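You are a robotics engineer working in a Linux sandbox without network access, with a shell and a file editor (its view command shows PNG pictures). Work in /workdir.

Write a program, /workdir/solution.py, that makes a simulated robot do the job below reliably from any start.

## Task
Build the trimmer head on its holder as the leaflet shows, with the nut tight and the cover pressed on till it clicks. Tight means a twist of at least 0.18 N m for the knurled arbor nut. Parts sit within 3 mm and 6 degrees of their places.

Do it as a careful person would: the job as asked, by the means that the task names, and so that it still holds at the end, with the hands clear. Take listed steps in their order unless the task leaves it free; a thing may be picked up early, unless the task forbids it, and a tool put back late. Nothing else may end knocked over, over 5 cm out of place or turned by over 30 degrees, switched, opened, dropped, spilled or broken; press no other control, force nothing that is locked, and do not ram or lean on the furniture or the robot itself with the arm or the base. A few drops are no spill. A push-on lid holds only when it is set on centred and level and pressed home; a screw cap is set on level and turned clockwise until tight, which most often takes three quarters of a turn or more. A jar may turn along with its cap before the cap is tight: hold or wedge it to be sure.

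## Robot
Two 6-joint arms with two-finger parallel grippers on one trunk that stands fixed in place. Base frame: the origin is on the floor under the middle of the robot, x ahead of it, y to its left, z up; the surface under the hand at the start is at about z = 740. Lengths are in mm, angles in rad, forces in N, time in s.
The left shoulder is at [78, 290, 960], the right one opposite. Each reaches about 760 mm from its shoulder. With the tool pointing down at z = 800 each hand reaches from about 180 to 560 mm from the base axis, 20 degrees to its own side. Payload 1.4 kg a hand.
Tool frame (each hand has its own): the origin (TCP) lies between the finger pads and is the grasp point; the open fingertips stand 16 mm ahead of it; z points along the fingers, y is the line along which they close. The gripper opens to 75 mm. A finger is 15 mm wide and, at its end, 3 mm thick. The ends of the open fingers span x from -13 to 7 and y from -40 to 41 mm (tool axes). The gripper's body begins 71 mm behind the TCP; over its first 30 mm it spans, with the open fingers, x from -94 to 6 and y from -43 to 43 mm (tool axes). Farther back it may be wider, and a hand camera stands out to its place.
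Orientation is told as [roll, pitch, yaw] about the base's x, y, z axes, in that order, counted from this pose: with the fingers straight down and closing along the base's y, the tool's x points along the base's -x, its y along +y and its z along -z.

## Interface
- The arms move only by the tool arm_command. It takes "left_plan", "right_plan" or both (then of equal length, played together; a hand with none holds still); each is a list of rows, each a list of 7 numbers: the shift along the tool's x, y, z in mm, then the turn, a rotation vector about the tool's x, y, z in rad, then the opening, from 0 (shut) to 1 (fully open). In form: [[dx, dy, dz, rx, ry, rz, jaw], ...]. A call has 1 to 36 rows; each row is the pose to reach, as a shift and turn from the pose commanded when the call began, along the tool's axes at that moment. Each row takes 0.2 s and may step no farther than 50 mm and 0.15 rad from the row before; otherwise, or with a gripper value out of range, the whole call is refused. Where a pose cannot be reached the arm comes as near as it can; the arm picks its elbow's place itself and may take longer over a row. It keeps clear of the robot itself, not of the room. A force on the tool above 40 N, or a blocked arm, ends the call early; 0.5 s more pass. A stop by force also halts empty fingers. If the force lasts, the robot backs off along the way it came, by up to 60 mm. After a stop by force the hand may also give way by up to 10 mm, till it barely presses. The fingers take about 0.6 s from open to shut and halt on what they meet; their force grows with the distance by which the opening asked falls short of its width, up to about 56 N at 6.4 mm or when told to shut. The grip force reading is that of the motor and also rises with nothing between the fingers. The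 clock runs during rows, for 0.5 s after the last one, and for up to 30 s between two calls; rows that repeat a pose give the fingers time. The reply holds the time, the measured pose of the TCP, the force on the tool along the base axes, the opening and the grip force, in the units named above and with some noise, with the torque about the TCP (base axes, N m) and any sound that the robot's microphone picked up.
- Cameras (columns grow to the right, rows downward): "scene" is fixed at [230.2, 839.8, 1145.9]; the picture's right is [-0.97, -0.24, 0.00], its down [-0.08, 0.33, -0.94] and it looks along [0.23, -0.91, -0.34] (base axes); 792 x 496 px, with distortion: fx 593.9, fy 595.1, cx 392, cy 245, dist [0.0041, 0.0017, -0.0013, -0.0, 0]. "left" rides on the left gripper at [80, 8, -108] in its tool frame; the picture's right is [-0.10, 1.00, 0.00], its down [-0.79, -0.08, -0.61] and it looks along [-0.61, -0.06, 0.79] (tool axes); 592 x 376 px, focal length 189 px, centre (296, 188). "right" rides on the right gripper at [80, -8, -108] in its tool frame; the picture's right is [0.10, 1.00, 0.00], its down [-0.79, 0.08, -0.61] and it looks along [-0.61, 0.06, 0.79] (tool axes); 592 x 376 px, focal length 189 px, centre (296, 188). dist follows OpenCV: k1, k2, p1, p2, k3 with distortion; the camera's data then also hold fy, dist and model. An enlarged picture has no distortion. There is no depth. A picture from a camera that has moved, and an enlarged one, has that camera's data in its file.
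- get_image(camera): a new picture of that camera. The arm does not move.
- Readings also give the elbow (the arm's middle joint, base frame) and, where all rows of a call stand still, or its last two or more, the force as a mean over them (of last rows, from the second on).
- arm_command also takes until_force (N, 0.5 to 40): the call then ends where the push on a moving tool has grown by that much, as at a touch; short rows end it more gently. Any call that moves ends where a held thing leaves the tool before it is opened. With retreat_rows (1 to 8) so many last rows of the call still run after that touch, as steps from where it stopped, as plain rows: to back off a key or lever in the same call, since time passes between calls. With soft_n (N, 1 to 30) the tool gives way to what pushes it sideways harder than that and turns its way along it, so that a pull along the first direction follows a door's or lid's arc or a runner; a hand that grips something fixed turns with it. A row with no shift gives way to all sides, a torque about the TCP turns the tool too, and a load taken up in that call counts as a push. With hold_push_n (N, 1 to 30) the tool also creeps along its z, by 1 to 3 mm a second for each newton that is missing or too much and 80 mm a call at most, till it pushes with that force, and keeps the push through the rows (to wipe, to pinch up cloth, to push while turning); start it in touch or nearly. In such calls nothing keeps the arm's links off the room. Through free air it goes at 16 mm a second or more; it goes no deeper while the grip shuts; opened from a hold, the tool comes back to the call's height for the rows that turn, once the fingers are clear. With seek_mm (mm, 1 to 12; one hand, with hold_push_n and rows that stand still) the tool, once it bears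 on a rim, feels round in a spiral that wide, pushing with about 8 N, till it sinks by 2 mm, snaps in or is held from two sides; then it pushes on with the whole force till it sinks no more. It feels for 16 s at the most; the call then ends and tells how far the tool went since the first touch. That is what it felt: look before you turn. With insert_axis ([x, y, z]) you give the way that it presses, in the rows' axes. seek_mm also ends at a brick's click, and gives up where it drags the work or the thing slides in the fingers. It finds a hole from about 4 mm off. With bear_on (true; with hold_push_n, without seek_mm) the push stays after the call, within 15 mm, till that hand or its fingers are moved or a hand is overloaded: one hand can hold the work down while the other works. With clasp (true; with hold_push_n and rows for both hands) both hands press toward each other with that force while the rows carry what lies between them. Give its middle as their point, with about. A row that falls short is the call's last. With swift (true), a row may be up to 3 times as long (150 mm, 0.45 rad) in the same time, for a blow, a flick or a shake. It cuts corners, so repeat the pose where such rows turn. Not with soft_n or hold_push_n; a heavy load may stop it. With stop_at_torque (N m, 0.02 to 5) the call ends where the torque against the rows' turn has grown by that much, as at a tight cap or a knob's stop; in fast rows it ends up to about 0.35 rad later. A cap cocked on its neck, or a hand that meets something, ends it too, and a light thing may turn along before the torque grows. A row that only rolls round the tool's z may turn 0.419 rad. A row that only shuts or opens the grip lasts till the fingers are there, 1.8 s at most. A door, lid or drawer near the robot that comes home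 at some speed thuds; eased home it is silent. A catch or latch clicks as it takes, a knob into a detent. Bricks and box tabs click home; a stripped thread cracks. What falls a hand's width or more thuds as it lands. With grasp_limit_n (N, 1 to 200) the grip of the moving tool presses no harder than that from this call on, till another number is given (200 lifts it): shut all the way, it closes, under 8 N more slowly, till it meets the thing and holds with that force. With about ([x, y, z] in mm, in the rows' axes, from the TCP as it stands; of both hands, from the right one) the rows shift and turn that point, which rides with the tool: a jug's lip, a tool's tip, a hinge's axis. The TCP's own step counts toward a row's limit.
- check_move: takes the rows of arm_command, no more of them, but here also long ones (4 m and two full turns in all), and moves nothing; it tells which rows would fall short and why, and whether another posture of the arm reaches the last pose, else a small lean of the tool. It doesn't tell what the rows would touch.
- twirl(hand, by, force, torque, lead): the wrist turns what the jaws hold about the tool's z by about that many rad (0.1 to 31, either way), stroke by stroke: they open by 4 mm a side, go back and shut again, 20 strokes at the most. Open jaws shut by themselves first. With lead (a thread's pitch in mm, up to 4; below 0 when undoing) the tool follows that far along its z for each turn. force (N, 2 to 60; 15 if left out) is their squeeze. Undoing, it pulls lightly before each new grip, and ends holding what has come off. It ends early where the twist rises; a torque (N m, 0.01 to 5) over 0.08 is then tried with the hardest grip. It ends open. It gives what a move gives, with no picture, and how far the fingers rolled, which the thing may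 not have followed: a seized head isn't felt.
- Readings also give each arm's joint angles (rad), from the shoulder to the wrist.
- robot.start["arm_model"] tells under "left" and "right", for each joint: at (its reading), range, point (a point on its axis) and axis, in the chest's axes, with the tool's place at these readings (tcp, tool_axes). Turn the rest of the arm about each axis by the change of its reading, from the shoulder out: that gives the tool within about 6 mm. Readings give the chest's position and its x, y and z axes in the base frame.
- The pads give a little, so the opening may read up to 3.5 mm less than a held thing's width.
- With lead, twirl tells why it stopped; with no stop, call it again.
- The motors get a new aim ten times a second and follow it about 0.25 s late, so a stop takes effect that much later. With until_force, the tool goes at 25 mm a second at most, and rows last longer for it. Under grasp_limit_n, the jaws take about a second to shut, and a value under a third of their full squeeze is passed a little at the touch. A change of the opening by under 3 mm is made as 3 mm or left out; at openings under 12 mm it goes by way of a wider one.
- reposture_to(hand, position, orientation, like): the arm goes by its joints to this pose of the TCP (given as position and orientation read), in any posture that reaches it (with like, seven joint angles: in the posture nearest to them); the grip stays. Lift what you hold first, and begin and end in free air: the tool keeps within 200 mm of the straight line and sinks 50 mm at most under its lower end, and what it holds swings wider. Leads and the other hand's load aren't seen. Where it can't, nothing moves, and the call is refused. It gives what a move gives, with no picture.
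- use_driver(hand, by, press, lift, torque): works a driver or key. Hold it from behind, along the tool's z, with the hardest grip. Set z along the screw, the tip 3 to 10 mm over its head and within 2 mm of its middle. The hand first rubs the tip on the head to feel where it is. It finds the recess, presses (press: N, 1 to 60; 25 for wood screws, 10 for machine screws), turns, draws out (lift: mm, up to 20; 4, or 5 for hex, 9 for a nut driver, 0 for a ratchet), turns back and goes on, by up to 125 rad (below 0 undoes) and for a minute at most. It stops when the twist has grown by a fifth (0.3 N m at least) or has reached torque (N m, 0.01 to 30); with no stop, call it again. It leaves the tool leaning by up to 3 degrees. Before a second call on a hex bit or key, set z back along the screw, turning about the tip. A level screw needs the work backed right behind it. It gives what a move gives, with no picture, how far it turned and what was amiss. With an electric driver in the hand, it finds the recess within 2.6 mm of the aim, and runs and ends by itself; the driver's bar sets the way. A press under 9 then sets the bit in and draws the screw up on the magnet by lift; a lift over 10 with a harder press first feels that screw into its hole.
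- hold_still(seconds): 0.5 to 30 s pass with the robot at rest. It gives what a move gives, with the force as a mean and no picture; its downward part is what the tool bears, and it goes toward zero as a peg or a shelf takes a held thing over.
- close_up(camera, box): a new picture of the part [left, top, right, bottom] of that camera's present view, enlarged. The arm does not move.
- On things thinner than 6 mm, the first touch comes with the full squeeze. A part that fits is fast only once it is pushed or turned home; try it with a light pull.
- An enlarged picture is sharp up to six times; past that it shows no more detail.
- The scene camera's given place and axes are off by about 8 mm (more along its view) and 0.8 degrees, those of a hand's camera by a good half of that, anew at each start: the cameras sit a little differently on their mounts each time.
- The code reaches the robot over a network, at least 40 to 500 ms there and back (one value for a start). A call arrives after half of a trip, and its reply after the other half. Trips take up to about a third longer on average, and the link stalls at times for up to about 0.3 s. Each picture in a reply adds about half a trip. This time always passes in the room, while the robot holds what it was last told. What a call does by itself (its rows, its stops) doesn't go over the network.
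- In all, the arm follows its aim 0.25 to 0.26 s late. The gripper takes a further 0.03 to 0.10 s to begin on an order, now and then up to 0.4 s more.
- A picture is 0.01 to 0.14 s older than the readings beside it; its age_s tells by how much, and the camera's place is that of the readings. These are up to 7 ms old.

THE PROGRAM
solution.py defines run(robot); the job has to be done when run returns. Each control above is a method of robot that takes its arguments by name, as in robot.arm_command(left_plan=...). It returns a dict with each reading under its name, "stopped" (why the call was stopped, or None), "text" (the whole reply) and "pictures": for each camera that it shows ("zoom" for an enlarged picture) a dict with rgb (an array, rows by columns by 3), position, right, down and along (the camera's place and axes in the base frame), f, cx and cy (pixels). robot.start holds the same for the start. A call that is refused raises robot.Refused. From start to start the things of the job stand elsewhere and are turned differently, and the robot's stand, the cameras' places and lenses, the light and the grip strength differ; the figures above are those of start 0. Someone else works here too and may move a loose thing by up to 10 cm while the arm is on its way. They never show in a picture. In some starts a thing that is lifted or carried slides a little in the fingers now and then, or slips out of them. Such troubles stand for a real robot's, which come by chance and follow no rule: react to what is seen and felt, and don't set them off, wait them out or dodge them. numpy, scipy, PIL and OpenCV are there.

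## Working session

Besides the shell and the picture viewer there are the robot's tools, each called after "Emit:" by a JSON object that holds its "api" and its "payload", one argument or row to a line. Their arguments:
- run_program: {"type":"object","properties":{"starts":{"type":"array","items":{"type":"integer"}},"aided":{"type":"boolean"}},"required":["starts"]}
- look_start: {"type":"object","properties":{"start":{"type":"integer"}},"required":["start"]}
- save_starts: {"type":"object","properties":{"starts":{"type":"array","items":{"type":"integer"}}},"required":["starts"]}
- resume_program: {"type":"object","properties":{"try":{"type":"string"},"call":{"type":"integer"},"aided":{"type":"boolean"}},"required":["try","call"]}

Start 0 reads:
clock: 0.0
left_position: [300.6, 142.6, 985.1]
left_orientation: [-0.012, 0.0, -0.002]
left_wrist_force: [0.3, -1.1, 0.6]
left_torque: [-0.02, 0.0, 0.01]
left_finger_gap: 75.0
left_grip_force: 0.0
left_joint angles: [0.499, 0.197, 0.0, 1.588, 1.351, 1.56, 0.497]
left_elbow: [123.0, 266.0, 1218.9]
right_position: [256.7, -461.6, 1033.0]
right_orientation: [-0.016, -0.004, -0.003]
right_wrist_force: [0.8, -0.1, -0.6]
right_torque: [0.0, 0.02, -0.02]
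right_finger_gap: 75.0
right_grip_force: 0.1
right_joint angles: [-0.585, 0.077, 0.0, 1.534, 1.52, 1.581, -0.581]
right_elbow: [94.0, -322.0, 1222.9]
chest position: [0.1, 0.0, 959.9]
chest axes: [[1.0, -0.0002, 0.0], [0.0002, 1.0, 0.0], [0.0, 0.0, 1.0]]
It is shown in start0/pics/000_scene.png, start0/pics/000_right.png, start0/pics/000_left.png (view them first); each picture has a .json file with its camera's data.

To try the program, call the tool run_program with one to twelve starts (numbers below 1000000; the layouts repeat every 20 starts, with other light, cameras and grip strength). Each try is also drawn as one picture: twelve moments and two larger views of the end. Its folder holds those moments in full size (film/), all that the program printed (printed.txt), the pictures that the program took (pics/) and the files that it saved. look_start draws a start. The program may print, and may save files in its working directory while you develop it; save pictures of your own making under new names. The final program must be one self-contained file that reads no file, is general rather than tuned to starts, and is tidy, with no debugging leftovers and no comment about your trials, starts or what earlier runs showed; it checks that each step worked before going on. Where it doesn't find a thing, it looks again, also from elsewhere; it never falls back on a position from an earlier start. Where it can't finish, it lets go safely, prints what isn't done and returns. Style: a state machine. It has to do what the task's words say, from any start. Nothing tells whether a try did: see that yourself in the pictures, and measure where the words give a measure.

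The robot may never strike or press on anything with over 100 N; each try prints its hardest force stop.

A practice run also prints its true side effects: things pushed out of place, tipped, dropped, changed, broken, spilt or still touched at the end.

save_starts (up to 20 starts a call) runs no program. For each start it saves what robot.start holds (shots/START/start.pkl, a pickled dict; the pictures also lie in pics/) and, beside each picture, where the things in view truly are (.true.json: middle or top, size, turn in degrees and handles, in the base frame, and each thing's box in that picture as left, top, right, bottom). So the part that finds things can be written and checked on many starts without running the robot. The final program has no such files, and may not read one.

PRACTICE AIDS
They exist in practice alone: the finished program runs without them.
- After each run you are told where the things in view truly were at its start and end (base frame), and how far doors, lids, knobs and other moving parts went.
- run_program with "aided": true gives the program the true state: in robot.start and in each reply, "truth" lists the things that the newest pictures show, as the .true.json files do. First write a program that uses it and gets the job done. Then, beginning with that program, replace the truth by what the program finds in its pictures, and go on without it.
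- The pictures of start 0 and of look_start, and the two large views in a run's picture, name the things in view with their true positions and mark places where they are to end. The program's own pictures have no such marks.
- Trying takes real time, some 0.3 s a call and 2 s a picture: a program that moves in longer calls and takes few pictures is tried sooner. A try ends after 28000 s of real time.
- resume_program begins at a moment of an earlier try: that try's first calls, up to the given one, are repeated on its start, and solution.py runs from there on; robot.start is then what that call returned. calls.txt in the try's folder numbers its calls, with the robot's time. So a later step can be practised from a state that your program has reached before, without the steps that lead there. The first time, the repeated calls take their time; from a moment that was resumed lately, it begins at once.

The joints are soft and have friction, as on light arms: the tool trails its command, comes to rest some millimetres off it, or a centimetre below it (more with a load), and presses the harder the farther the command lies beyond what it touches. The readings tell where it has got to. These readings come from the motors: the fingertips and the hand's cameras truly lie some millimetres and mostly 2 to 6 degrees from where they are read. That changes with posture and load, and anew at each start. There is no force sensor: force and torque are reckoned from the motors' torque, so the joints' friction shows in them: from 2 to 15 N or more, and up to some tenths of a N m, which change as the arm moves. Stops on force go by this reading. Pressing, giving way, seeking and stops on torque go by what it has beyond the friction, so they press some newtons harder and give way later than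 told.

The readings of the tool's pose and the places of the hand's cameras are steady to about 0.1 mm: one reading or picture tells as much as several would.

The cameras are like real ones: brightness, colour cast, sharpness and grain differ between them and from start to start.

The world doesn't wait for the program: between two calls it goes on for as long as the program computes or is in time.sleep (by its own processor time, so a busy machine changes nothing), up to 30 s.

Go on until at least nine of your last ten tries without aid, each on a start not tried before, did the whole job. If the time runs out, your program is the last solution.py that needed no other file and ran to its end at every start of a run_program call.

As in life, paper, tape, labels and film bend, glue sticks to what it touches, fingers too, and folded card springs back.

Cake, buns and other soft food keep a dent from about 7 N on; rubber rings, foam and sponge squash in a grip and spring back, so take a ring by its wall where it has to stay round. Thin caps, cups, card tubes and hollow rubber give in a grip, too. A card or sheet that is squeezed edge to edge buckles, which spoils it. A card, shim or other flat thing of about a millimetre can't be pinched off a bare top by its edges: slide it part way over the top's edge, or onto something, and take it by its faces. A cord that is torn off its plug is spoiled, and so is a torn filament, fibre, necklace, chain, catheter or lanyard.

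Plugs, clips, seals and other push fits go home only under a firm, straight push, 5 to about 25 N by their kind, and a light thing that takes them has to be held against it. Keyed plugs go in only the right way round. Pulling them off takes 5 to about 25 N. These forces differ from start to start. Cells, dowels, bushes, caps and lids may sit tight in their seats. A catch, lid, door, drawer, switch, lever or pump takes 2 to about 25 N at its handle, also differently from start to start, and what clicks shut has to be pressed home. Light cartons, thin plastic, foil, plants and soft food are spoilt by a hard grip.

```bash
cd /workdir; ls -laR . | head -50; cat start0/pics/*.json
```

```text
.:
total 16
drwxr-xr-x  4 agent agent 4096 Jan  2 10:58 .
drwxr-xr-x 22 root  root  4096 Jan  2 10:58 ..
drwxr-xr-x  2 agent agent 4096 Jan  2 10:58 pics
drwxr-xr-x  3 agent agent 4096 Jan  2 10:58 start0

./pics:
total 8
drwxr-xr-x 2 agent agent 4096 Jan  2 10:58 .
drwxr-xr-x 4 agent agent 4096 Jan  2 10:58 ..

./start0:
total 12
drwxr-xr-x 3 agent agent 4096 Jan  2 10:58 .
drwxr-xr-x 4 agent agent 4096 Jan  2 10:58 ..
drwxr-xr-x 2 agent agent 4096 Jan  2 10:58 pics

./start0/pics:
total 1040
drwxr-xr-x 2 agent agent   4096 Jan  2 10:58 .
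drwxr-xr-x 3 agent agent   4096 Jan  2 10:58 ..
-rw-r--r-- 1 agent agent    198 Jan  1  1970 000_left.json
-rw-r--r-- 1 agent agent 260174 Jan  1  1970 000_left.png
-rw-r--r-- 1 agent agent    197 Jan  1  1970 000_right.json
-rw-r--r-- 1 agent agent 301549 Jan  1  1970 000_right.png
-rw-r--r-- 1 agent agent    272 Jan  1  1970 000_scene.json
-rw-r--r-- 1 agent agent 475299 Jan  1  1970 000_scene.png
{"position": [222.3, 151.9, 1093.5], "right": [0.0997, 0.9949, -0.0129], "down": [0.7875, -0.0709, 0.6122], "along": [0.6082, -0.0712, -0.7905], "f": 188.7, "cx": 296.0, "cy": 188.0, "age_s": 0.036}{"position": [177.3, -466.0, 1141.0], "right": [-0.0947, 0.9954, -0.0161], "down": [0.7855, 0.0847, 0.613], "along": [0.6116, 0.0454, -0.7899], "f": 188.7, "cx": 296.0, "cy": 188.0, "age_s": 0.047}{"position": [230.2, 839.8, 1145.9], "right": [-0.9695, -0.245, 0.0], "down": [-0.0823, 0.3258, -0.9418], "along": [0.2308, -0.9131, -0.3361], "f": 593.9, "cx": 392.0, "cy": 245.0, "fy": 595.1, "dist": [0.0041, 0.0017, -0.0013, -0.0, 0], "model": "radial", "age_s": 0.014}
```

View /workdir/start0/pics/000_scene.png

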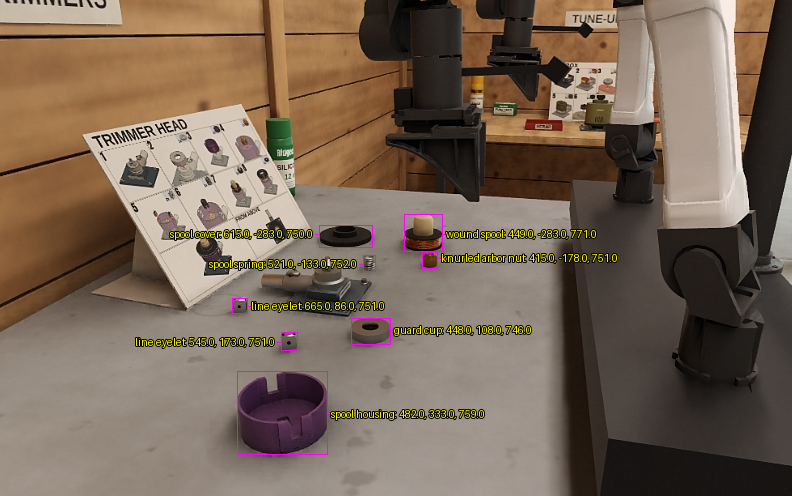

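View /workdir/start0/pics/000_left.png

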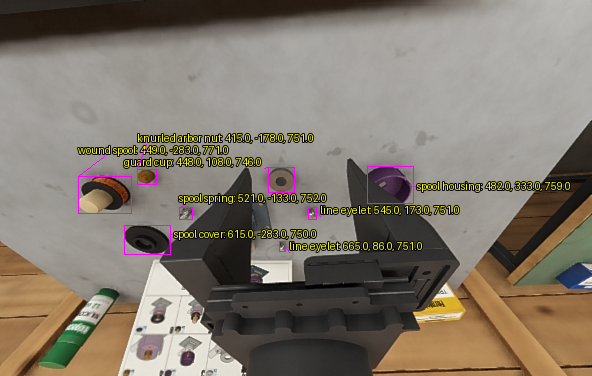

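View /workdir/start0/pics/000_right.png

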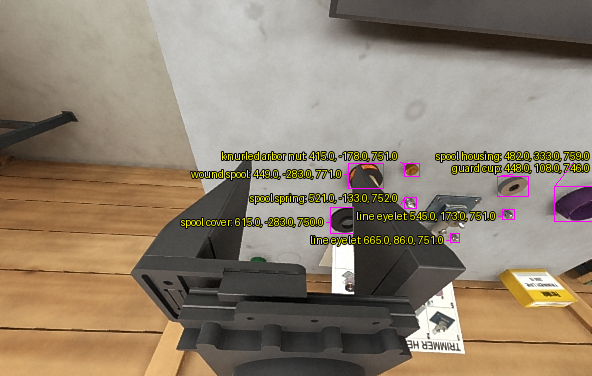

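Emit:
{"api": "save_starts", "payload": {
  "starts": [0,1,2,3,4,5,6,7,8,9,10,11,12,13,14,15,16,17,18,19]
}}

```text
shots/0: start.pkl, pics/000_scene.true.json, pics/000_right.true.json, pics/000_left.true.json
shots/1: start.pkl, pics/000_scene.true.json, pics/000_right.true.json, pics/000_left.true.json
shots/2: start.pkl, pics/000_scene.true.json, pics/000_right.true.json, pics/000_left.true.json
shots/3: start.pkl, pics/000_scene.true.json, pics/000_right.true.json, pics/000_left.true.json
shots/4: start.pkl, pics/000_scene.true.json, pics/000_right.true.json, pics/000_left.true.json
shots/5: start.pkl, pics/000_scene.true.json, pics/000_right.true.json, pics/000_left.true.json
shots/6: start.pkl, pics/000_scene.true.json, pics/000_right.true.json, pics/000_left.true.json
shots/7: start.pkl, pics/000_scene.true.json, pics/000_right.true.json, pics/000_left.true.json
shots/8: start.pkl, pics/000_scene.true.json, pics/000_right.true.json, pics/000_left.true.json
shots/9: start.pkl, pics/000_scene.true.json, pics/000_right.true.json, pics/000_left.true.json
shots/10: start.pkl, pics/000_scene.true.json, pics/000_right.true.json, pics/000_left.true.json
shots/11: start.pkl, pics/000_scene.true.json, pics/000_right.true.json, pics/000_left.true.json
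shots/12: start.pkl, pics/000_scene.true.json, pics/000_right.true.json, pics/000_left.true.json
shots/13: start.pkl, pics/000_scene.true.json, pics/000_right.true.json, pics/000_left.true.json
shots/14: start.pkl, pics/000_scene.true.json, pics/000_right.true.json, pics/000_left.true.json
shots/15: start.pkl, pics/000_scene.true.json, pics/000_right.true.json, pics/000_left.true.json
shots/16: start.pkl, pics/000_scene.true.json, pics/000_right.true.json, pics/000_left.true.json
shots/17: start.pkl, pics/000_scene.true.json, pics/000_right.true.json, pics/000_left.true.json
shots/18: start.pkl, pics/000_scene.true.json, pics/000_right.true.json, pics/000_left.true.json
shots/19: start.pkl, pics/000_scene.true.json, pics/000_right.true.json, pics/000_left.true.json
```

```bash
cd /workdir; ls -R shots | head -40; cat shots/0/pics/*scene.true.json; nproc; free -g; python3 -c "import cv2, scipy, numpy; print(cv2.__version__, scipy.__version__, numpy.__version__)"; pip list 2>/dev/null
```

```text
shots:
0
1
10
11
12
13
14
15
16
17
18
19
2
3
4
5
6
7
8
9

shots/0:
pics
start.pkl

shots/0/pics:
000_left.json
000_left.png
000_left.true.json
000_right.json
000_right.png
000_right.true.json
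000_scene.json
000_scene.png
000_scene.true.json

shots/1:
pics
start.pkl
{"time_s": 0.0, "things": [{"name": "guard cup", "centre": [448.0, 108.0, 746.0], "size": [56.0, 56.0, 13.0], "yaw": -91.0, "tilt": 0, "foot_top_z": [740.0, 753.0], "box": [351, 318, 390, 344]}, {"name": "spool housing", "centre": [482.0, 333.0, 759.0], "size": [96.0, 96.0, 38.0], "yaw": -50.0, "tilt": 0, "foot_top_z": [740.0, 778.0], "box": [237, 371, 327, 454]}, {"name": "line eyelet", "centre": [545.0, 173.0, 751.0], "size": [10.0, 20.0, 22.0], "yaw": -68.0, "tilt": 0, "foot_top_z": [740.0, 761.0], "box": [281, 332, 297, 350]}, {"name": "line eyelet", "centre": [665.0, 86.0, 751.0], "size": [10.0, 20.0, 22.0], "yaw": -74.0, "tilt": 0, "foot_top_z": [740.0, 761.0], "box": [232, 298, 247, 313]}, {"name": "spool spring", "centre": [521.0, -133.0, 752.0], "size": [22.0, 21.0, 24.0], "yaw": -92.0, "tilt": 0, "foot_top_z": [740.0, 764.0], "box": [363, 255, 375, 271]}, {"name": "wound spool", "centre": [449.0, -283.0, 771.0], "size": [77.0, 77.0, 63.0], "yaw": -116.0, "tilt": 0, "foot_top_z": [740.0, 803.0], "box": [404, 214, 442, 251]}, {"name": "knurled arbor nut", "centre": [415.0, -178.0, 751.0], "size": [27.0, 27.0, 23.0], "yaw": -53.0, "tilt": 0, "foot_top_z": [740.0, 763.0], "box": [422, 252, 437, 268]}, {"name": "spool cover", "centre": [615.0, -283.0, 750.0], "size": [109.0, 109.0, 21.0], "yaw": -111.0, "tilt": 0, "foot_top_z": [740.0, 761.0], "box": [319, 225, 372, 247]}]}2
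               total        used        free      shared  buff/cache   available
Mem:               3           0           3           0           0           3
Swap:              0           0           0
4.12.0 1.16.1 2.3.5
```

```bash
cd /workdir; python3 -c "
import pickle, json, numpy as np
s=pickle.load(open('shots/0/start.pkl','rb'))
for k,v in s.items():
    if k=='pictures':
        for c,p in v.items(): print(c, {a:(b.shape if a=='rgb' else b) for a,b in p.items()})
    else: print(k, v)
for i in range(20):
    print('==',i)
    seen={}
    for c in ['scene','left','right']:
        t=json.load(open(f'shots/{i}/pics/000_{c}.true.json'))
        for th in t['things']:
            seen[(th['name'],tuple(th['centre']))]=th
    for k,th in sorted(seen.items()): print('  ',th['name'],th['centre'],th['size'],th['yaw'],th['tilt'],th['foot_top_z'], {a:b for a,b in th.items() if a not in ('name','centre','size','yaw','tilt','foot_top_z','box')})
"; python3 --version; which gcc g++ cc; python3 -c "import torch" ; python3 -c "import sklearn"; python3 -c "import numba"; python3 -c "import matplotlib"
```

```text
stopped None
text clock: 0.0
left_position: [300.6, 142.6, 985.1]
left_orientation: [-0.012, 0.0, -0.002]
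left_wrist_force: [0.3, -1.1, 0.6]
left_torque: [-0.02, 0.0, 0.01]
left_finger_gap: 75.0
left_grip_force: 0.0
left_joint angles: [0.499, 0.197, 0.0, 1.588, 1.351, 1.56, 0.497]
left_elbow: [123.0, 266.0, 1218.9]
right_position: [256.7, -461.6, 1033.0]
right_orientation: [-0.016, -0.004, -0.003]
right_wrist_force: [0.8, -0.1, -0.6]
right_torque: [0.0, 0.02, -0.02]
right_finger_gap: 75.0
right_grip_force: 0.1
right_joint angles: [-0.585, 0.077, 0.0, 1.534, 1.52, 1.581, -0.581]
right_elbow: [94.0, -322.0, 1222.9]
chest position: [0.1, 0.0, 959.9]
chest axes: [[1.0, -0.0002, 0.0], [0.0002, 1.0, 0.0], [0.0, 0.0, 1.0]]
clock 0.0
left_position [300.6, 142.6, 985.1]
left_orientation [-0.012, 0.0, -0.002]
left_wrist_force [0.3, -1.1, 0.6]
left_torque [-0.02, 0.0, 0.01]
left_finger_gap 75.0
left_grip_force 0.0
left_joint angles [0.499, 0.197, 0.0, 1.588, 1.351, 1.56, 0.497]
left_elbow [123.0, 266.0, 1218.9]
right_position [256.7, -461.6, 1033.0]
right_orientation [-0.016, -0.004, -0.003]
right_wrist_force [0.8, -0.1, -0.6]
right_torque [0.0, 0.02, -0.02]
right_finger_gap 75.0
right_grip_force 0.1
right_joint angles [-0.585, 0.077, 0.0, 1.534, 1.52, 1.581, -0.581]
right_elbow [94.0, -322.0, 1222.9]
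chest position [0.1, 0.0, 959.9]
chest axes [[1.0, -0.0002, 0.0], [0.0002, 1.0, 0.0], [0.0, 0.0, 1.0]]
scene {'position': array([ 230.2,  839.8, 1145.9]), 'right': array([-0.9695, -0.245 ,  0.    ]), 'down': array([-0.0823,  0.3258, -0.9418]), 'along': array([ 0.2308, -0.9131, -0.3361]), 'f': 593.9, 'cx': 392.0, 'cy': 245.0, 'fy': 595.1, 'dist': array([ 0.0041,  0.0017, -0.0013, -0.    ,  0.    ]), 'model': 'radial', 'age_s': 0.014, 'rgb': (496, 792, 3)}
right {'position': array([ 177.3, -466. , 1141. ]), 'right': array([-0.0947,  0.9954, -0.0161]), 'down': array([0.7855, 0.0847, 0.613 ]), 'along': array([ 0.6116,  0.0454, -0.7899]), 'f': 188.7, 'cx': 296.0, 'cy': 188.0, 'age_s': 0.047, 'rgb': (376, 592, 3)}
left {'position': array([ 222.3,  151.9, 1093.5]), 'right': array([ 0.0997,  0.9949, -0.0129]), 'down': array([ 0.7875, -0.0709,  0.6122]), 'along': array([ 0.6082, -0.0712, -0.7905]), 'f': 188.7, 'cx': 296.0, 'cy': 188.0, 'age_s': 0.036, 'rgb': (376, 592, 3)}
arm_model {'left': {'at': [0.49934, 0.1967, 0.0, 1.58842, 1.35071, 1.55963, 0.49724], 'range': [[-2.58309, 3.01942], [-1.53589, 2.05949], [0.0, 0.0], [0.03491, 3.05433], [-1.53589, 1.53589], [0.03491, 3.10669], [-2.05949, 2.05949]], 'point': [[60.0, 300.0, -40.9], [77.5, 290.4, 0.0], [77.5, 290.4, 0.0], [122.9, 265.7, 258.9], [344.2, 144.9, 265.4], [379.3, 125.9, 191.6], [344.6, 144.3, 156.1]], 'axis': [[0.0, 0.0, -1.0], [0.4788, 0.8779, 0.0], [0.0, 0.0, 0.0], [0.4788, 0.8779, 0.0], [0.4788, 0.8779, 0.0], [0.8779, -0.4788, 0.0057], [0.0004, 0.0125, 0.9999]], 'slides': [False, False, False, False, False, False, False], 'tcp': [300.5, 142.8, 25.1], 'tool_axes': [[-1.0, 0.0021, 0.0004], [0.0021, 0.9999, -0.0125], [-0.0004, -0.0125, -0.9999]]}, 'right': {'at': [-0.58451, 0.07679, 0.0, 1.53432, 1.51931, 1.58197, -0.58119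], 'range': [[-2.58309, 3.01942], [-1.53589, 2.05949], [0.0, 0.0], [0.03491, 3.05433], [-1.53589, 1.53589], [0.03491, 3.10669], [-2.05949, 2.05949]], 'point': [[60.0, -300.0, -40.9], [76.7, -311.0, 0.0], [76.7, -311.0, 0.0], [93.6, -322.2, 263.2], [299.8, -458.6, 313.3], [333.4, -480.9, 239.7], [300.5, -459.6, 204.0]], 'axis': [[0.0, 0.0, 1.0], [0.5518, 0.834, 0.0], [0.0, 0.0, 0.0], [0.5518, 0.834, 0.0], [0.5518, 0.834, 0.0], [-0.834, 0.5517, -0.0111], [0.0031, -0.0154, -0.9999]], 'slides': [False, False, False, False, False, False, False], 'tcp': [256.9, -461.5, 72.9], 'tool_axes': [[-1.0, 0.0032, -0.0031], [0.0033, 0.9999, -0.0154], [0.0031, -0.0154, -0.9999]]}}
== 0
   guard cup [448.0, 108.0, 746.0] [56.0, 56.0, 13.0] -91.0 0 [740.0, 753.0] {}
   knurled arbor nut [415.0, -178.0, 751.0] [27.0, 27.0, 23.0] -53.0 0 [740.0, 763.0] {}
   line eyelet [545.0, 173.0, 751.0] [10.0, 20.0, 22.0] -68.0 0 [740.0, 761.0] {}
   line eyelet [665.0, 86.0, 751.0] [10.0, 20.0, 22.0] -74.0 0 [740.0, 761.0] {}
   spool cover [615.0, -283.0, 750.0] [109.0, 109.0, 21.0] -111.0 0 [740.0, 761.0] {}
   spool housing [482.0, 333.0, 759.0] [96.0, 96.0, 38.0] -50.0 0 [740.0, 778.0] {}
   spool spring [521.0, -133.0, 752.0] [22.0, 21.0, 24.0] -92.0 0 [740.0, 764.0] {}
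   wound spool [449.0, -283.0, 771.0] [77.0, 77.0, 63.0] -116.0 0 [740.0, 803.0] {}
== 1
   guard cup [358.0, 84.0, 746.0] [56.0, 56.0, 13.0] -53.0 0 [740.0, 753.0] {}
   knurled arbor nut [440.0, -165.0, 751.0] [27.0, 27.0, 23.0] -115.0 0 [740.0, 763.0] {}
   line eyelet [471.0, 197.0, 751.0] [10.0, 20.0, 22.0] -100.0 0 [740.0, 761.0] {}
   line eyelet [584.0, 145.0, 751.0] [10.0, 20.0, 22.0] -64.0 0 [740.0, 761.0] {}
   spool cover [673.0, -280.0, 750.0] [109.0, 109.0, 21.0] -126.0 0 [740.0, 761.0] {}
   spool housing [411.0, 304.0, 759.0] [96.0, 96.0, 38.0] -51.0 0 [740.0, 778.0] {}
   spool spring [421.0, -19.0, 752.0] [22.0, 21.0, 24.0] -71.0 0 [740.0, 764.0] {}
   wound spool [466.0, -265.0, 771.0] [77.0, 77.0, 63.0] -100.0 0 [740.0, 803.0] {}
== 2
   guard cup [407.0, 183.0, 746.0] [56.0, 56.0, 13.0] -107.0 0 [740.0, 753.0] {}
   knurled arbor nut [378.0, -30.0, 751.0] [27.0, 27.0, 23.0] -106.0 0 [740.0, 763.0] {}
   line eyelet [551.0, 107.0, 751.0] [10.0, 20.0, 22.0] -101.0 0 [740.0, 761.0] {}
   line eyelet [575.0, 210.0, 751.0] [10.0, 20.0, 22.0] -106.0 0 [740.0, 761.0] {}
   spool cover [556.0, -314.0, 750.0] [109.0, 109.0, 21.0] -99.0 0 [740.0, 761.0] {}
   spool housing [432.0, 313.0, 759.0] [96.0, 96.0, 38.0] -100.0 0 [740.0, 778.0] {}
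   spool spring [527.0, -137.0, 752.0] [22.0, 21.0, 24.0] -84.0 0 [740.0, 764.0] {}
   wound spool [405.0, -234.0, 771.0] [77.0, 77.0, 63.0] -83.0 0 [740.0, 803.0] {}
== 3
   guard cup [376.0, 86.0, 746.0] [56.0, 56.0, 13.0] -98.0 0 [740.0, 753.0] {}
   knurled arbor nut [391.0, -112.0, 751.0] [27.0, 27.0, 23.0] -121.0 0 [740.0, 763.0] {}
   line eyelet [481.0, 178.0, 751.0] [10.0, 20.0, 22.0] -99.0 0 [740.0, 761.0] {}
   line eyelet [589.0, 141.0, 751.0] [10.0, 20.0, 22.0] -68.0 0 [740.0, 761.0] {}
   spool cover [613.0, -312.0, 750.0] [109.0, 109.0, 21.0] -62.0 0 [740.0, 761.0] {}
   spool housing [492.0, 307.0, 759.0] [96.0, 96.0, 38.0] -92.0 0 [740.0, 778.0] {}
   spool spring [451.0, -39.0, 752.0] [22.0, 21.0, 24.0] -123.0 0 [740.0, 764.0] {}
   wound spool [465.0, -288.0, 771.0] [77.0, 77.0, 63.0] -110.0 0 [740.0, 803.0] {}
== 4
   guard cup [350.0, 112.0, 746.0] [56.0, 56.0, 13.0] -96.0 0 [740.0, 753.0] {}
   knurled arbor nut [495.0, -195.0, 751.0] [27.0, 27.0, 23.0] -126.0 0 [740.0, 763.0] {}
   line eyelet [491.0, 94.0, 751.0] [10.0, 20.0, 22.0] -112.0 0 [740.0, 761.0] {}
   line eyelet [591.0, 117.0, 751.0] [10.0, 20.0, 22.0] -93.0 0 [740.0, 761.0] {}
   spool cover [615.0, -232.0, 750.0] [109.0, 109.0, 21.0] -93.0 0 [740.0, 761.0] {}
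   spool housing [471.0, 319.0, 759.0] [96.0, 96.0, 38.0] -75.0 0 [740.0, 778.0] {}
   spool spring [464.0, -71.0, 752.0] [22.0, 21.0, 24.0] -58.0 0 [740.0, 764.0] {}
   wound spool [408.0, -275.0, 771.0] [77.0, 77.0, 63.0] -109.0 0 [740.0, 803.0] {}
== 5
   guard cup [374.0, 24.0, 746.0] [56.0, 56.0, 13.0] -107.0 0 [740.0, 753.0] {}
   knurled arbor nut [468.0, -107.0, 751.0] [27.0, 27.0, 23.0] -55.0 0 [740.0, 763.0] {}
   line eyelet [456.0, 130.0, 751.0] [10.0, 20.0, 22.0] -91.0 0 [740.0, 761.0] {}
   line eyelet [616.0, 210.0, 751.0] [10.0, 20.0, 22.0] -93.0 0 [740.0, 761.0] {}
   spool cover [565.0, -266.0, 750.0] [109.0, 109.0, 21.0] -90.0 0 [740.0, 761.0] {}
   spool housing [599.0, 334.0, 759.0] [96.0, 96.0, 38.0] -103.0 0 [740.0, 778.0] {}
   spool spring [514.0, -123.0, 752.0] [22.0, 21.0, 24.0] -92.0 0 [740.0, 764.0] {}
   wound spool [411.0, -238.0, 771.0] [77.0, 77.0, 63.0] -81.0 0 [740.0, 803.0] {}
== 6
   guard cup [358.0, 92.0, 746.0] [56.0, 56.0, 13.0] -68.0 0 [740.0, 753.0] {}
   knurled arbor nut [333.0, -24.0, 751.0] [27.0, 27.0, 23.0] -130.0 0 [740.0, 763.0] {}
   line eyelet [449.0, 121.0, 751.0] [10.0, 20.0, 22.0] -56.0 0 [740.0, 761.0] {}
   line eyelet [582.0, 209.0, 751.0] [10.0, 20.0, 22.0] -63.0 0 [740.0, 761.0] {}
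   spool cover [648.0, -232.0, 750.0] [109.0, 109.0, 21.0] -116.0 0 [740.0, 761.0] {}
   spool housing [486.0, 329.0, 759.0] [96.0, 96.0, 38.0] -114.0 0 [740.0, 778.0] {}
   spool spring [437.0, -14.0, 752.0] [22.0, 21.0, 24.0] -90.0 0 [740.0, 764.0] {}
   wound spool [414.0, -276.0, 771.0] [77.0, 77.0, 63.0] -84.0 0 [740.0, 803.0] {}
== 7
   guard cup [473.0, 126.0, 746.0] [56.0, 56.0, 13.0] -117.0 0 [740.0, 753.0] {}
   knurled arbor nut [413.0, -108.0, 751.0] [27.0, 27.0, 23.0] -122.0 0 [740.0, 763.0] {}
   line eyelet [512.0, 194.0, 751.0] [10.0, 20.0, 22.0] -65.0 0 [740.0, 761.0] {}
   line eyelet [596.0, 139.0, 751.0] [10.0, 20.0, 22.0] -58.0 0 [740.0, 761.0] {}
   spool cover [600.0, -324.0, 750.0] [109.0, 109.0, 21.0] -76.0 0 [740.0, 761.0] {}
   spool housing [584.0, 273.0, 759.0] [96.0, 96.0, 38.0] -100.0 0 [740.0, 778.0] {}
   spool spring [495.0, -137.0, 752.0] [22.0, 21.0, 24.0] -113.0 0 [740.0, 764.0] {}
   wound spool [428.0, -227.0, 771.0] [77.0, 77.0, 63.0] -93.0 0 [740.0, 803.0] {}
== 8
   guard cup [347.0, 98.0, 746.0] [56.0, 56.0, 13.0] -118.0 0 [740.0, 753.0] {}
   knurled arbor nut [394.0, -84.0, 751.0] [27.0, 27.0, 23.0] -99.0 0 [740.0, 763.0] {}
   line eyelet [463.0, 178.0, 751.0] [10.0, 20.0, 22.0] -112.0 0 [740.0, 761.0] {}
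   line eyelet [531.0, 168.0, 751.0] [10.0, 20.0, 22.0] -112.0 0 [740.0, 761.0] {}
   spool cover [602.0, -321.0, 750.0] [109.0, 109.0, 21.0] -120.0 0 [740.0, 761.0] {}
   spool housing [401.0, 288.0, 759.0] [96.0, 96.0, 38.0] -73.0 0 [740.0, 778.0] {}
   spool spring [454.0, -80.0, 752.0] [22.0, 21.0, 24.0] -59.0 0 [740.0, 764.0] {}
   wound spool [437.0, -281.0, 771.0] [77.0, 77.0, 63.0] -110.0 0 [740.0, 803.0] {}
== 9
   guard cup [470.0, 178.0, 746.0] [56.0, 56.0, 13.0] -118.0 0 [740.0, 753.0] {}
   knurled arbor nut [456.0, -14.0, 751.0] [27.0, 27.0, 23.0] -107.0 0 [740.0, 763.0] {}
   line eyelet [426.0, 53.0, 751.0] [10.0, 20.0, 22.0] -128.0 0 [740.0, 761.0] {}
   line eyelet [617.0, 176.0, 751.0] [10.0, 20.0, 22.0] -69.0 0 [740.0, 761.0] {}
   spool cover [562.0, -240.0, 750.0] [109.0, 109.0, 21.0] -92.0 0 [740.0, 761.0] {}
   spool housing [562.0, 313.0, 759.0] [96.0, 96.0, 38.0] -98.0 0 [740.0, 778.0] {}
   spool spring [545.0, -142.0, 752.0] [22.0, 21.0, 24.0] -115.0 0 [740.0, 764.0] {}
   wound spool [423.0, -240.0, 771.0] [77.0, 77.0, 63.0] -77.0 0 [740.0, 803.0] {}
== 10
   guard cup [343.0, 104.0, 746.0] [56.0, 56.0, 13.0] -116.0 0 [740.0, 753.0] {}
   knurled arbor nut [444.0, -150.0, 751.0] [27.0, 27.0, 23.0] -63.0 0 [740.0, 763.0] {}
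   line eyelet [463.0, 14.0, 751.0] [10.0, 20.0, 22.0] -114.0 0 [740.0, 761.0] {}
   line eyelet [516.0, 155.0, 751.0] [10.0, 20.0, 22.0] -61.0 0 [740.0, 761.0] {}
   spool cover [584.0, -290.0, 750.0] [109.0, 109.0, 21.0] -85.0 0 [740.0, 761.0] {}
   spool housing [380.0, 270.0, 759.0] [96.0, 96.0, 38.0] -67.0 0 [740.0, 778.0] {}
   spool spring [527.0, -124.0, 752.0] [22.0, 21.0, 24.0] -104.0 0 [740.0, 764.0] {}
   wound spool [446.0, -289.0, 771.0] [77.0, 77.0, 63.0] -113.0 0 [740.0, 803.0] {}
== 11
   guard cup [372.0, 78.0, 746.0] [56.0, 56.0, 13.0] -73.0 0 [740.0, 753.0] {}
   knurled arbor nut [342.0, -50.0, 751.0] [27.0, 27.0, 23.0] -108.0 0 [740.0, 763.0] {}
   line eyelet [457.0, 96.0, 751.0] [10.0, 20.0, 22.0] -101.0 0 [740.0, 761.0] {}
   line eyelet [560.0, 163.0, 751.0] [10.0, 20.0, 22.0] -76.0 0 [740.0, 761.0] {}
   spool cover [704.0, -285.0, 750.0] [109.0, 109.0, 21.0] -102.0 0 [740.0, 761.0] {}
   spool housing [441.0, 199.0, 759.0] [96.0, 96.0, 38.0] -42.0 0 [740.0, 778.0] {}
   spool spring [598.0, -172.0, 752.0] [22.0, 21.0, 24.0] -117.0 0 [740.0, 764.0] {}
   wound spool [441.0, -261.0, 771.0] [77.0, 77.0, 63.0] -65.0 0 [740.0, 803.0] {}
== 12
   guard cup [423.0, 150.0, 746.0] [56.0, 56.0, 13.0] -117.0 0 [740.0, 753.0] {}
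   knurled arbor nut [459.0, -115.0, 751.0] [27.0, 27.0, 23.0] -76.0 0 [740.0, 763.0] {}
   line eyelet [493.0, 161.0, 751.0] [10.0, 20.0, 22.0] -75.0 0 [740.0, 761.0] {}
   line eyelet [570.0, 178.0, 751.0] [10.0, 20.0, 22.0] -58.0 0 [740.0, 761.0] {}
   spool cover [688.0, -281.0, 750.0] [109.0, 109.0, 21.0] -126.0 0 [740.0, 761.0] {}
   spool housing [472.0, 309.0, 759.0] [96.0, 96.0, 38.0] -85.0 0 [740.0, 778.0] {}
   spool spring [607.0, -111.0, 752.0] [22.0, 21.0, 24.0] -66.0 0 [740.0, 764.0] {}
   wound spool [438.0, -234.0, 771.0] [77.0, 77.0, 63.0] -115.0 0 [740.0, 803.0] {}
== 13
   guard cup [471.0, 180.0, 746.0] [56.0, 56.0, 13.0] -96.0 0 [740.0, 753.0] {}
   knurled arbor nut [459.0, -51.0, 751.0] [27.0, 27.0, 23.0] -72.0 0 [740.0, 763.0] {}
   line eyelet [455.0, 48.0, 751.0] [10.0, 20.0, 22.0] -100.0 0 [740.0, 761.0] {}
   line eyelet [612.0, 107.0, 751.0] [10.0, 20.0, 22.0] -97.0 0 [740.0, 761.0] {}
   spool cover [608.0, -303.0, 750.0] [109.0, 109.0, 21.0] -119.0 0 [740.0, 761.0] {}
   spool housing [428.0, 303.0, 759.0] [96.0, 96.0, 38.0] -113.0 0 [740.0, 778.0] {}
   spool spring [542.0, -175.0, 752.0] [22.0, 21.0, 24.0] -55.0 0 [740.0, 764.0] {}
   wound spool [468.0, -269.0, 771.0] [77.0, 77.0, 63.0] -87.0 0 [740.0, 803.0] {}
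== 14
   guard cup [435.0, 71.0, 746.0] [56.0, 56.0, 13.0] -95.0 0 [740.0, 753.0] {}
   knurled arbor nut [408.0, -65.0, 751.0] [27.0, 27.0, 23.0] -109.0 0 [740.0, 763.0] {}
   line eyelet [453.0, 125.0, 751.0] [10.0, 20.0, 22.0] -111.0 0 [740.0, 761.0] {}
   line eyelet [613.0, 104.0, 751.0] [10.0, 20.0, 22.0] -54.0 0 [740.0, 761.0] {}
   spool cover [661.0, -278.0, 750.0] [109.0, 109.0, 21.0] -74.0 0 [740.0, 761.0] {}
   spool housing [512.0, 280.0, 759.0] [96.0, 96.0, 38.0] -104.0 0 [740.0, 778.0] {}
   spool spring [474.0, -133.0, 752.0] [22.0, 21.0, 24.0] -91.0 0 [740.0, 764.0] {}
   wound spool [452.0, -297.0, 771.0] [77.0, 77.0, 63.0] -84.0 0 [740.0, 803.0] {}
== 15
   guard cup [471.0, 155.0, 746.0] [56.0, 56.0, 13.0] -63.0 0 [740.0, 753.0] {}
   knurled arbor nut [475.0, -124.0, 751.0] [27.0, 27.0, 23.0] -87.0 0 [740.0, 763.0] {}
   line eyelet [457.0, 47.0, 751.0] [10.0, 20.0, 22.0] -124.0 0 [740.0, 761.0] {}
   line eyelet [633.0, 74.0, 751.0] [10.0, 20.0, 22.0] -76.0 0 [740.0, 761.0] {}
   spool cover [559.0, -286.0, 750.0] [109.0, 109.0, 21.0] -78.0 0 [740.0, 761.0] {}
   spool housing [528.0, 281.0, 759.0] [96.0, 96.0, 38.0] -49.0 0 [740.0, 778.0] {}
   spool spring [403.0, -60.0, 752.0] [22.0, 21.0, 24.0] -52.0 0 [740.0, 764.0] {}
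   wound spool [404.0, -249.0, 771.0] [77.0, 77.0, 63.0] -52.0 0 [740.0, 803.0] {}
== 16
   guard cup [425.0, 69.0, 746.0] [56.0, 56.0, 13.0] -124.0 0 [740.0, 753.0] {}
   knurled arbor nut [431.0, -60.0, 751.0] [27.0, 27.0, 23.0] -126.0 0 [740.0, 763.0] {}
   line eyelet [510.0, 121.0, 751.0] [10.0, 20.0, 22.0] -60.0 0 [740.0, 761.0] {}
   line eyelet [566.0, 157.0, 751.0] [10.0, 20.0, 22.0] -74.0 0 [740.0, 761.0] {}
   spool cover [594.0, -339.0, 750.0] [109.0, 109.0, 21.0] -97.0 0 [740.0, 761.0] {}
   spool housing [445.0, 237.0, 759.0] [96.0, 96.0, 38.0] -84.0 0 [740.0, 778.0] {}
   spool spring [497.0, -144.0, 752.0] [22.0, 21.0, 24.0] -120.0 0 [740.0, 764.0] {}
   wound spool [470.0, -282.0, 771.0] [77.0, 77.0, 63.0] -74.0 0 [740.0, 803.0] {}
== 17
   guard cup [458.0, 147.0, 746.0] [56.0, 56.0, 13.0] -72.0 0 [740.0, 753.0] {}
   knurled arbor nut [459.0, -124.0, 751.0] [27.0, 27.0, 23.0] -101.0 0 [740.0, 763.0] {}
   line eyelet [431.0, 85.0, 751.0] [10.0, 20.0, 22.0] -41.0 0 [740.0, 761.0] {}
   line eyelet [574.0, 122.0, 751.0] [10.0, 20.0, 22.0] -79.0 0 [740.0, 761.0] {}
   spool cover [591.0, -338.0, 750.0] [109.0, 109.0, 21.0] -107.0 0 [740.0, 761.0] {}
   spool housing [503.0, 304.0, 759.0] [96.0, 96.0, 38.0] -50.0 0 [740.0, 778.0] {}
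   spool spring [569.0, -116.0, 752.0] [22.0, 21.0, 24.0] -99.0 0 [740.0, 764.0] {}
   wound spool [439.0, -229.0, 771.0] [77.0, 77.0, 63.0] -125.0 0 [740.0, 803.0] {}
== 18
   guard cup [469.0, 146.0, 746.0] [56.0, 56.0, 13.0] -119.0 0 [740.0, 753.0] {}
   knurled arbor nut [408.0, -97.0, 751.0] [27.0, 27.0, 23.0] -70.0 0 [740.0, 763.0] {}
   line eyelet [464.0, 58.0, 751.0] [10.0, 20.0, 22.0] -105.0 0 [740.0, 761.0] {}
   line eyelet [541.0, 125.0, 751.0] [10.0, 20.0, 22.0] -68.0 0 [740.0, 761.0] {}
   spool cover [624.0, -329.0, 750.0] [109.0, 109.0, 21.0] -110.0 0 [740.0, 761.0] {}
   spool housing [565.0, 352.0, 759.0] [96.0, 96.0, 38.0] -113.0 0 [740.0, 778.0] {}
   spool spring [512.0, -176.0, 752.0] [22.0, 21.0, 24.0] -118.0 0 [740.0, 764.0] {}
   wound spool [450.0, -296.0, 771.0] [77.0, 77.0, 63.0] -108.0 0 [740.0, 803.0] {}
== 19
   guard cup [396.0, 69.0, 746.0] [56.0, 56.0, 13.0] -97.0 0 [740.0, 753.0] {}
   knurled arbor nut [365.0, -112.0, 751.0] [27.0, 27.0, 23.0] -67.0 0 [740.0, 763.0] {}
   line eyelet [428.0, 15.0, 751.0] [10.0, 20.0, 22.0] -94.0 0 [740.0, 761.0] {}
   line eyelet [499.0, 136.0, 751.0] [10.0, 20.0, 22.0] -57.0 0 [740.0, 761.0] {}
   spool cover [552.0, -278.0, 750.0] [109.0, 109.0, 21.0] -108.0 0 [740.0, 761.0] {}
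   spool housing [390.0, 273.0, 759.0] [96.0, 96.0, 38.0] -64.0 0 [740.0, 778.0] {}
   spool spring [613.0, -156.0, 752.0] [22.0, 21.0, 24.0] -118.0 0 [740.0, 764.0] {}
   wound spool [411.0, -254.0, 771.0] [77.0, 77.0, 63.0] -97.0 0 [740.0, 803.0] {}
Python 3.13.15which: no gcc in (/usr/local/sbin:/usr/local/bin:/usr/sbin:/usr/bin:/sbin:/bin)
which: no g++ in (/usr/local/sbin:/usr/local/bin:/usr/sbin:/usr/bin:/sbin:/bin)
which: no cc in (/usr/local/sbin:/usr/local/bin:/usr/sbin:/usr/bin:/sbin:/bin)
Traceback (most recent call last):
  File "<string>", line 1, in <module>
    import torch
ModuleNotFoundError: No module named 'torch'
Traceback (most recent call last):
  File "<string>", line 1, in <module>
    import sklearn
ModuleNotFoundError: No module named 'sklearn'
Traceback (most recent call last):
  File "<string>", line 1, in <module>
    import numba
ModuleNotFoundError: No module named 'numba'
Traceback (most recent call last):
  File "<string>", line 1, in <module>
    import matplotlib
ModuleNotFoundError: No module named 'matplotlib'
```

```bash
cd /workdir; python3 -c "
from PIL import Image
for n,rg in enumerate([range(0,6),range(6,12),range(12,20)]):
    rg=list(rg)
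    W=Image.new('RGB',(792*2,496*((len(rg)+1)//2)))
    for j,i in enumerate(rg):
        W.paste(Image.open(f'shots/{i}/pics/000_scene.png'),(792*(j%2),496*(j//2)))
    W.save(f'/tmp/m{n}.png')
"
```

```text
(no output)
```

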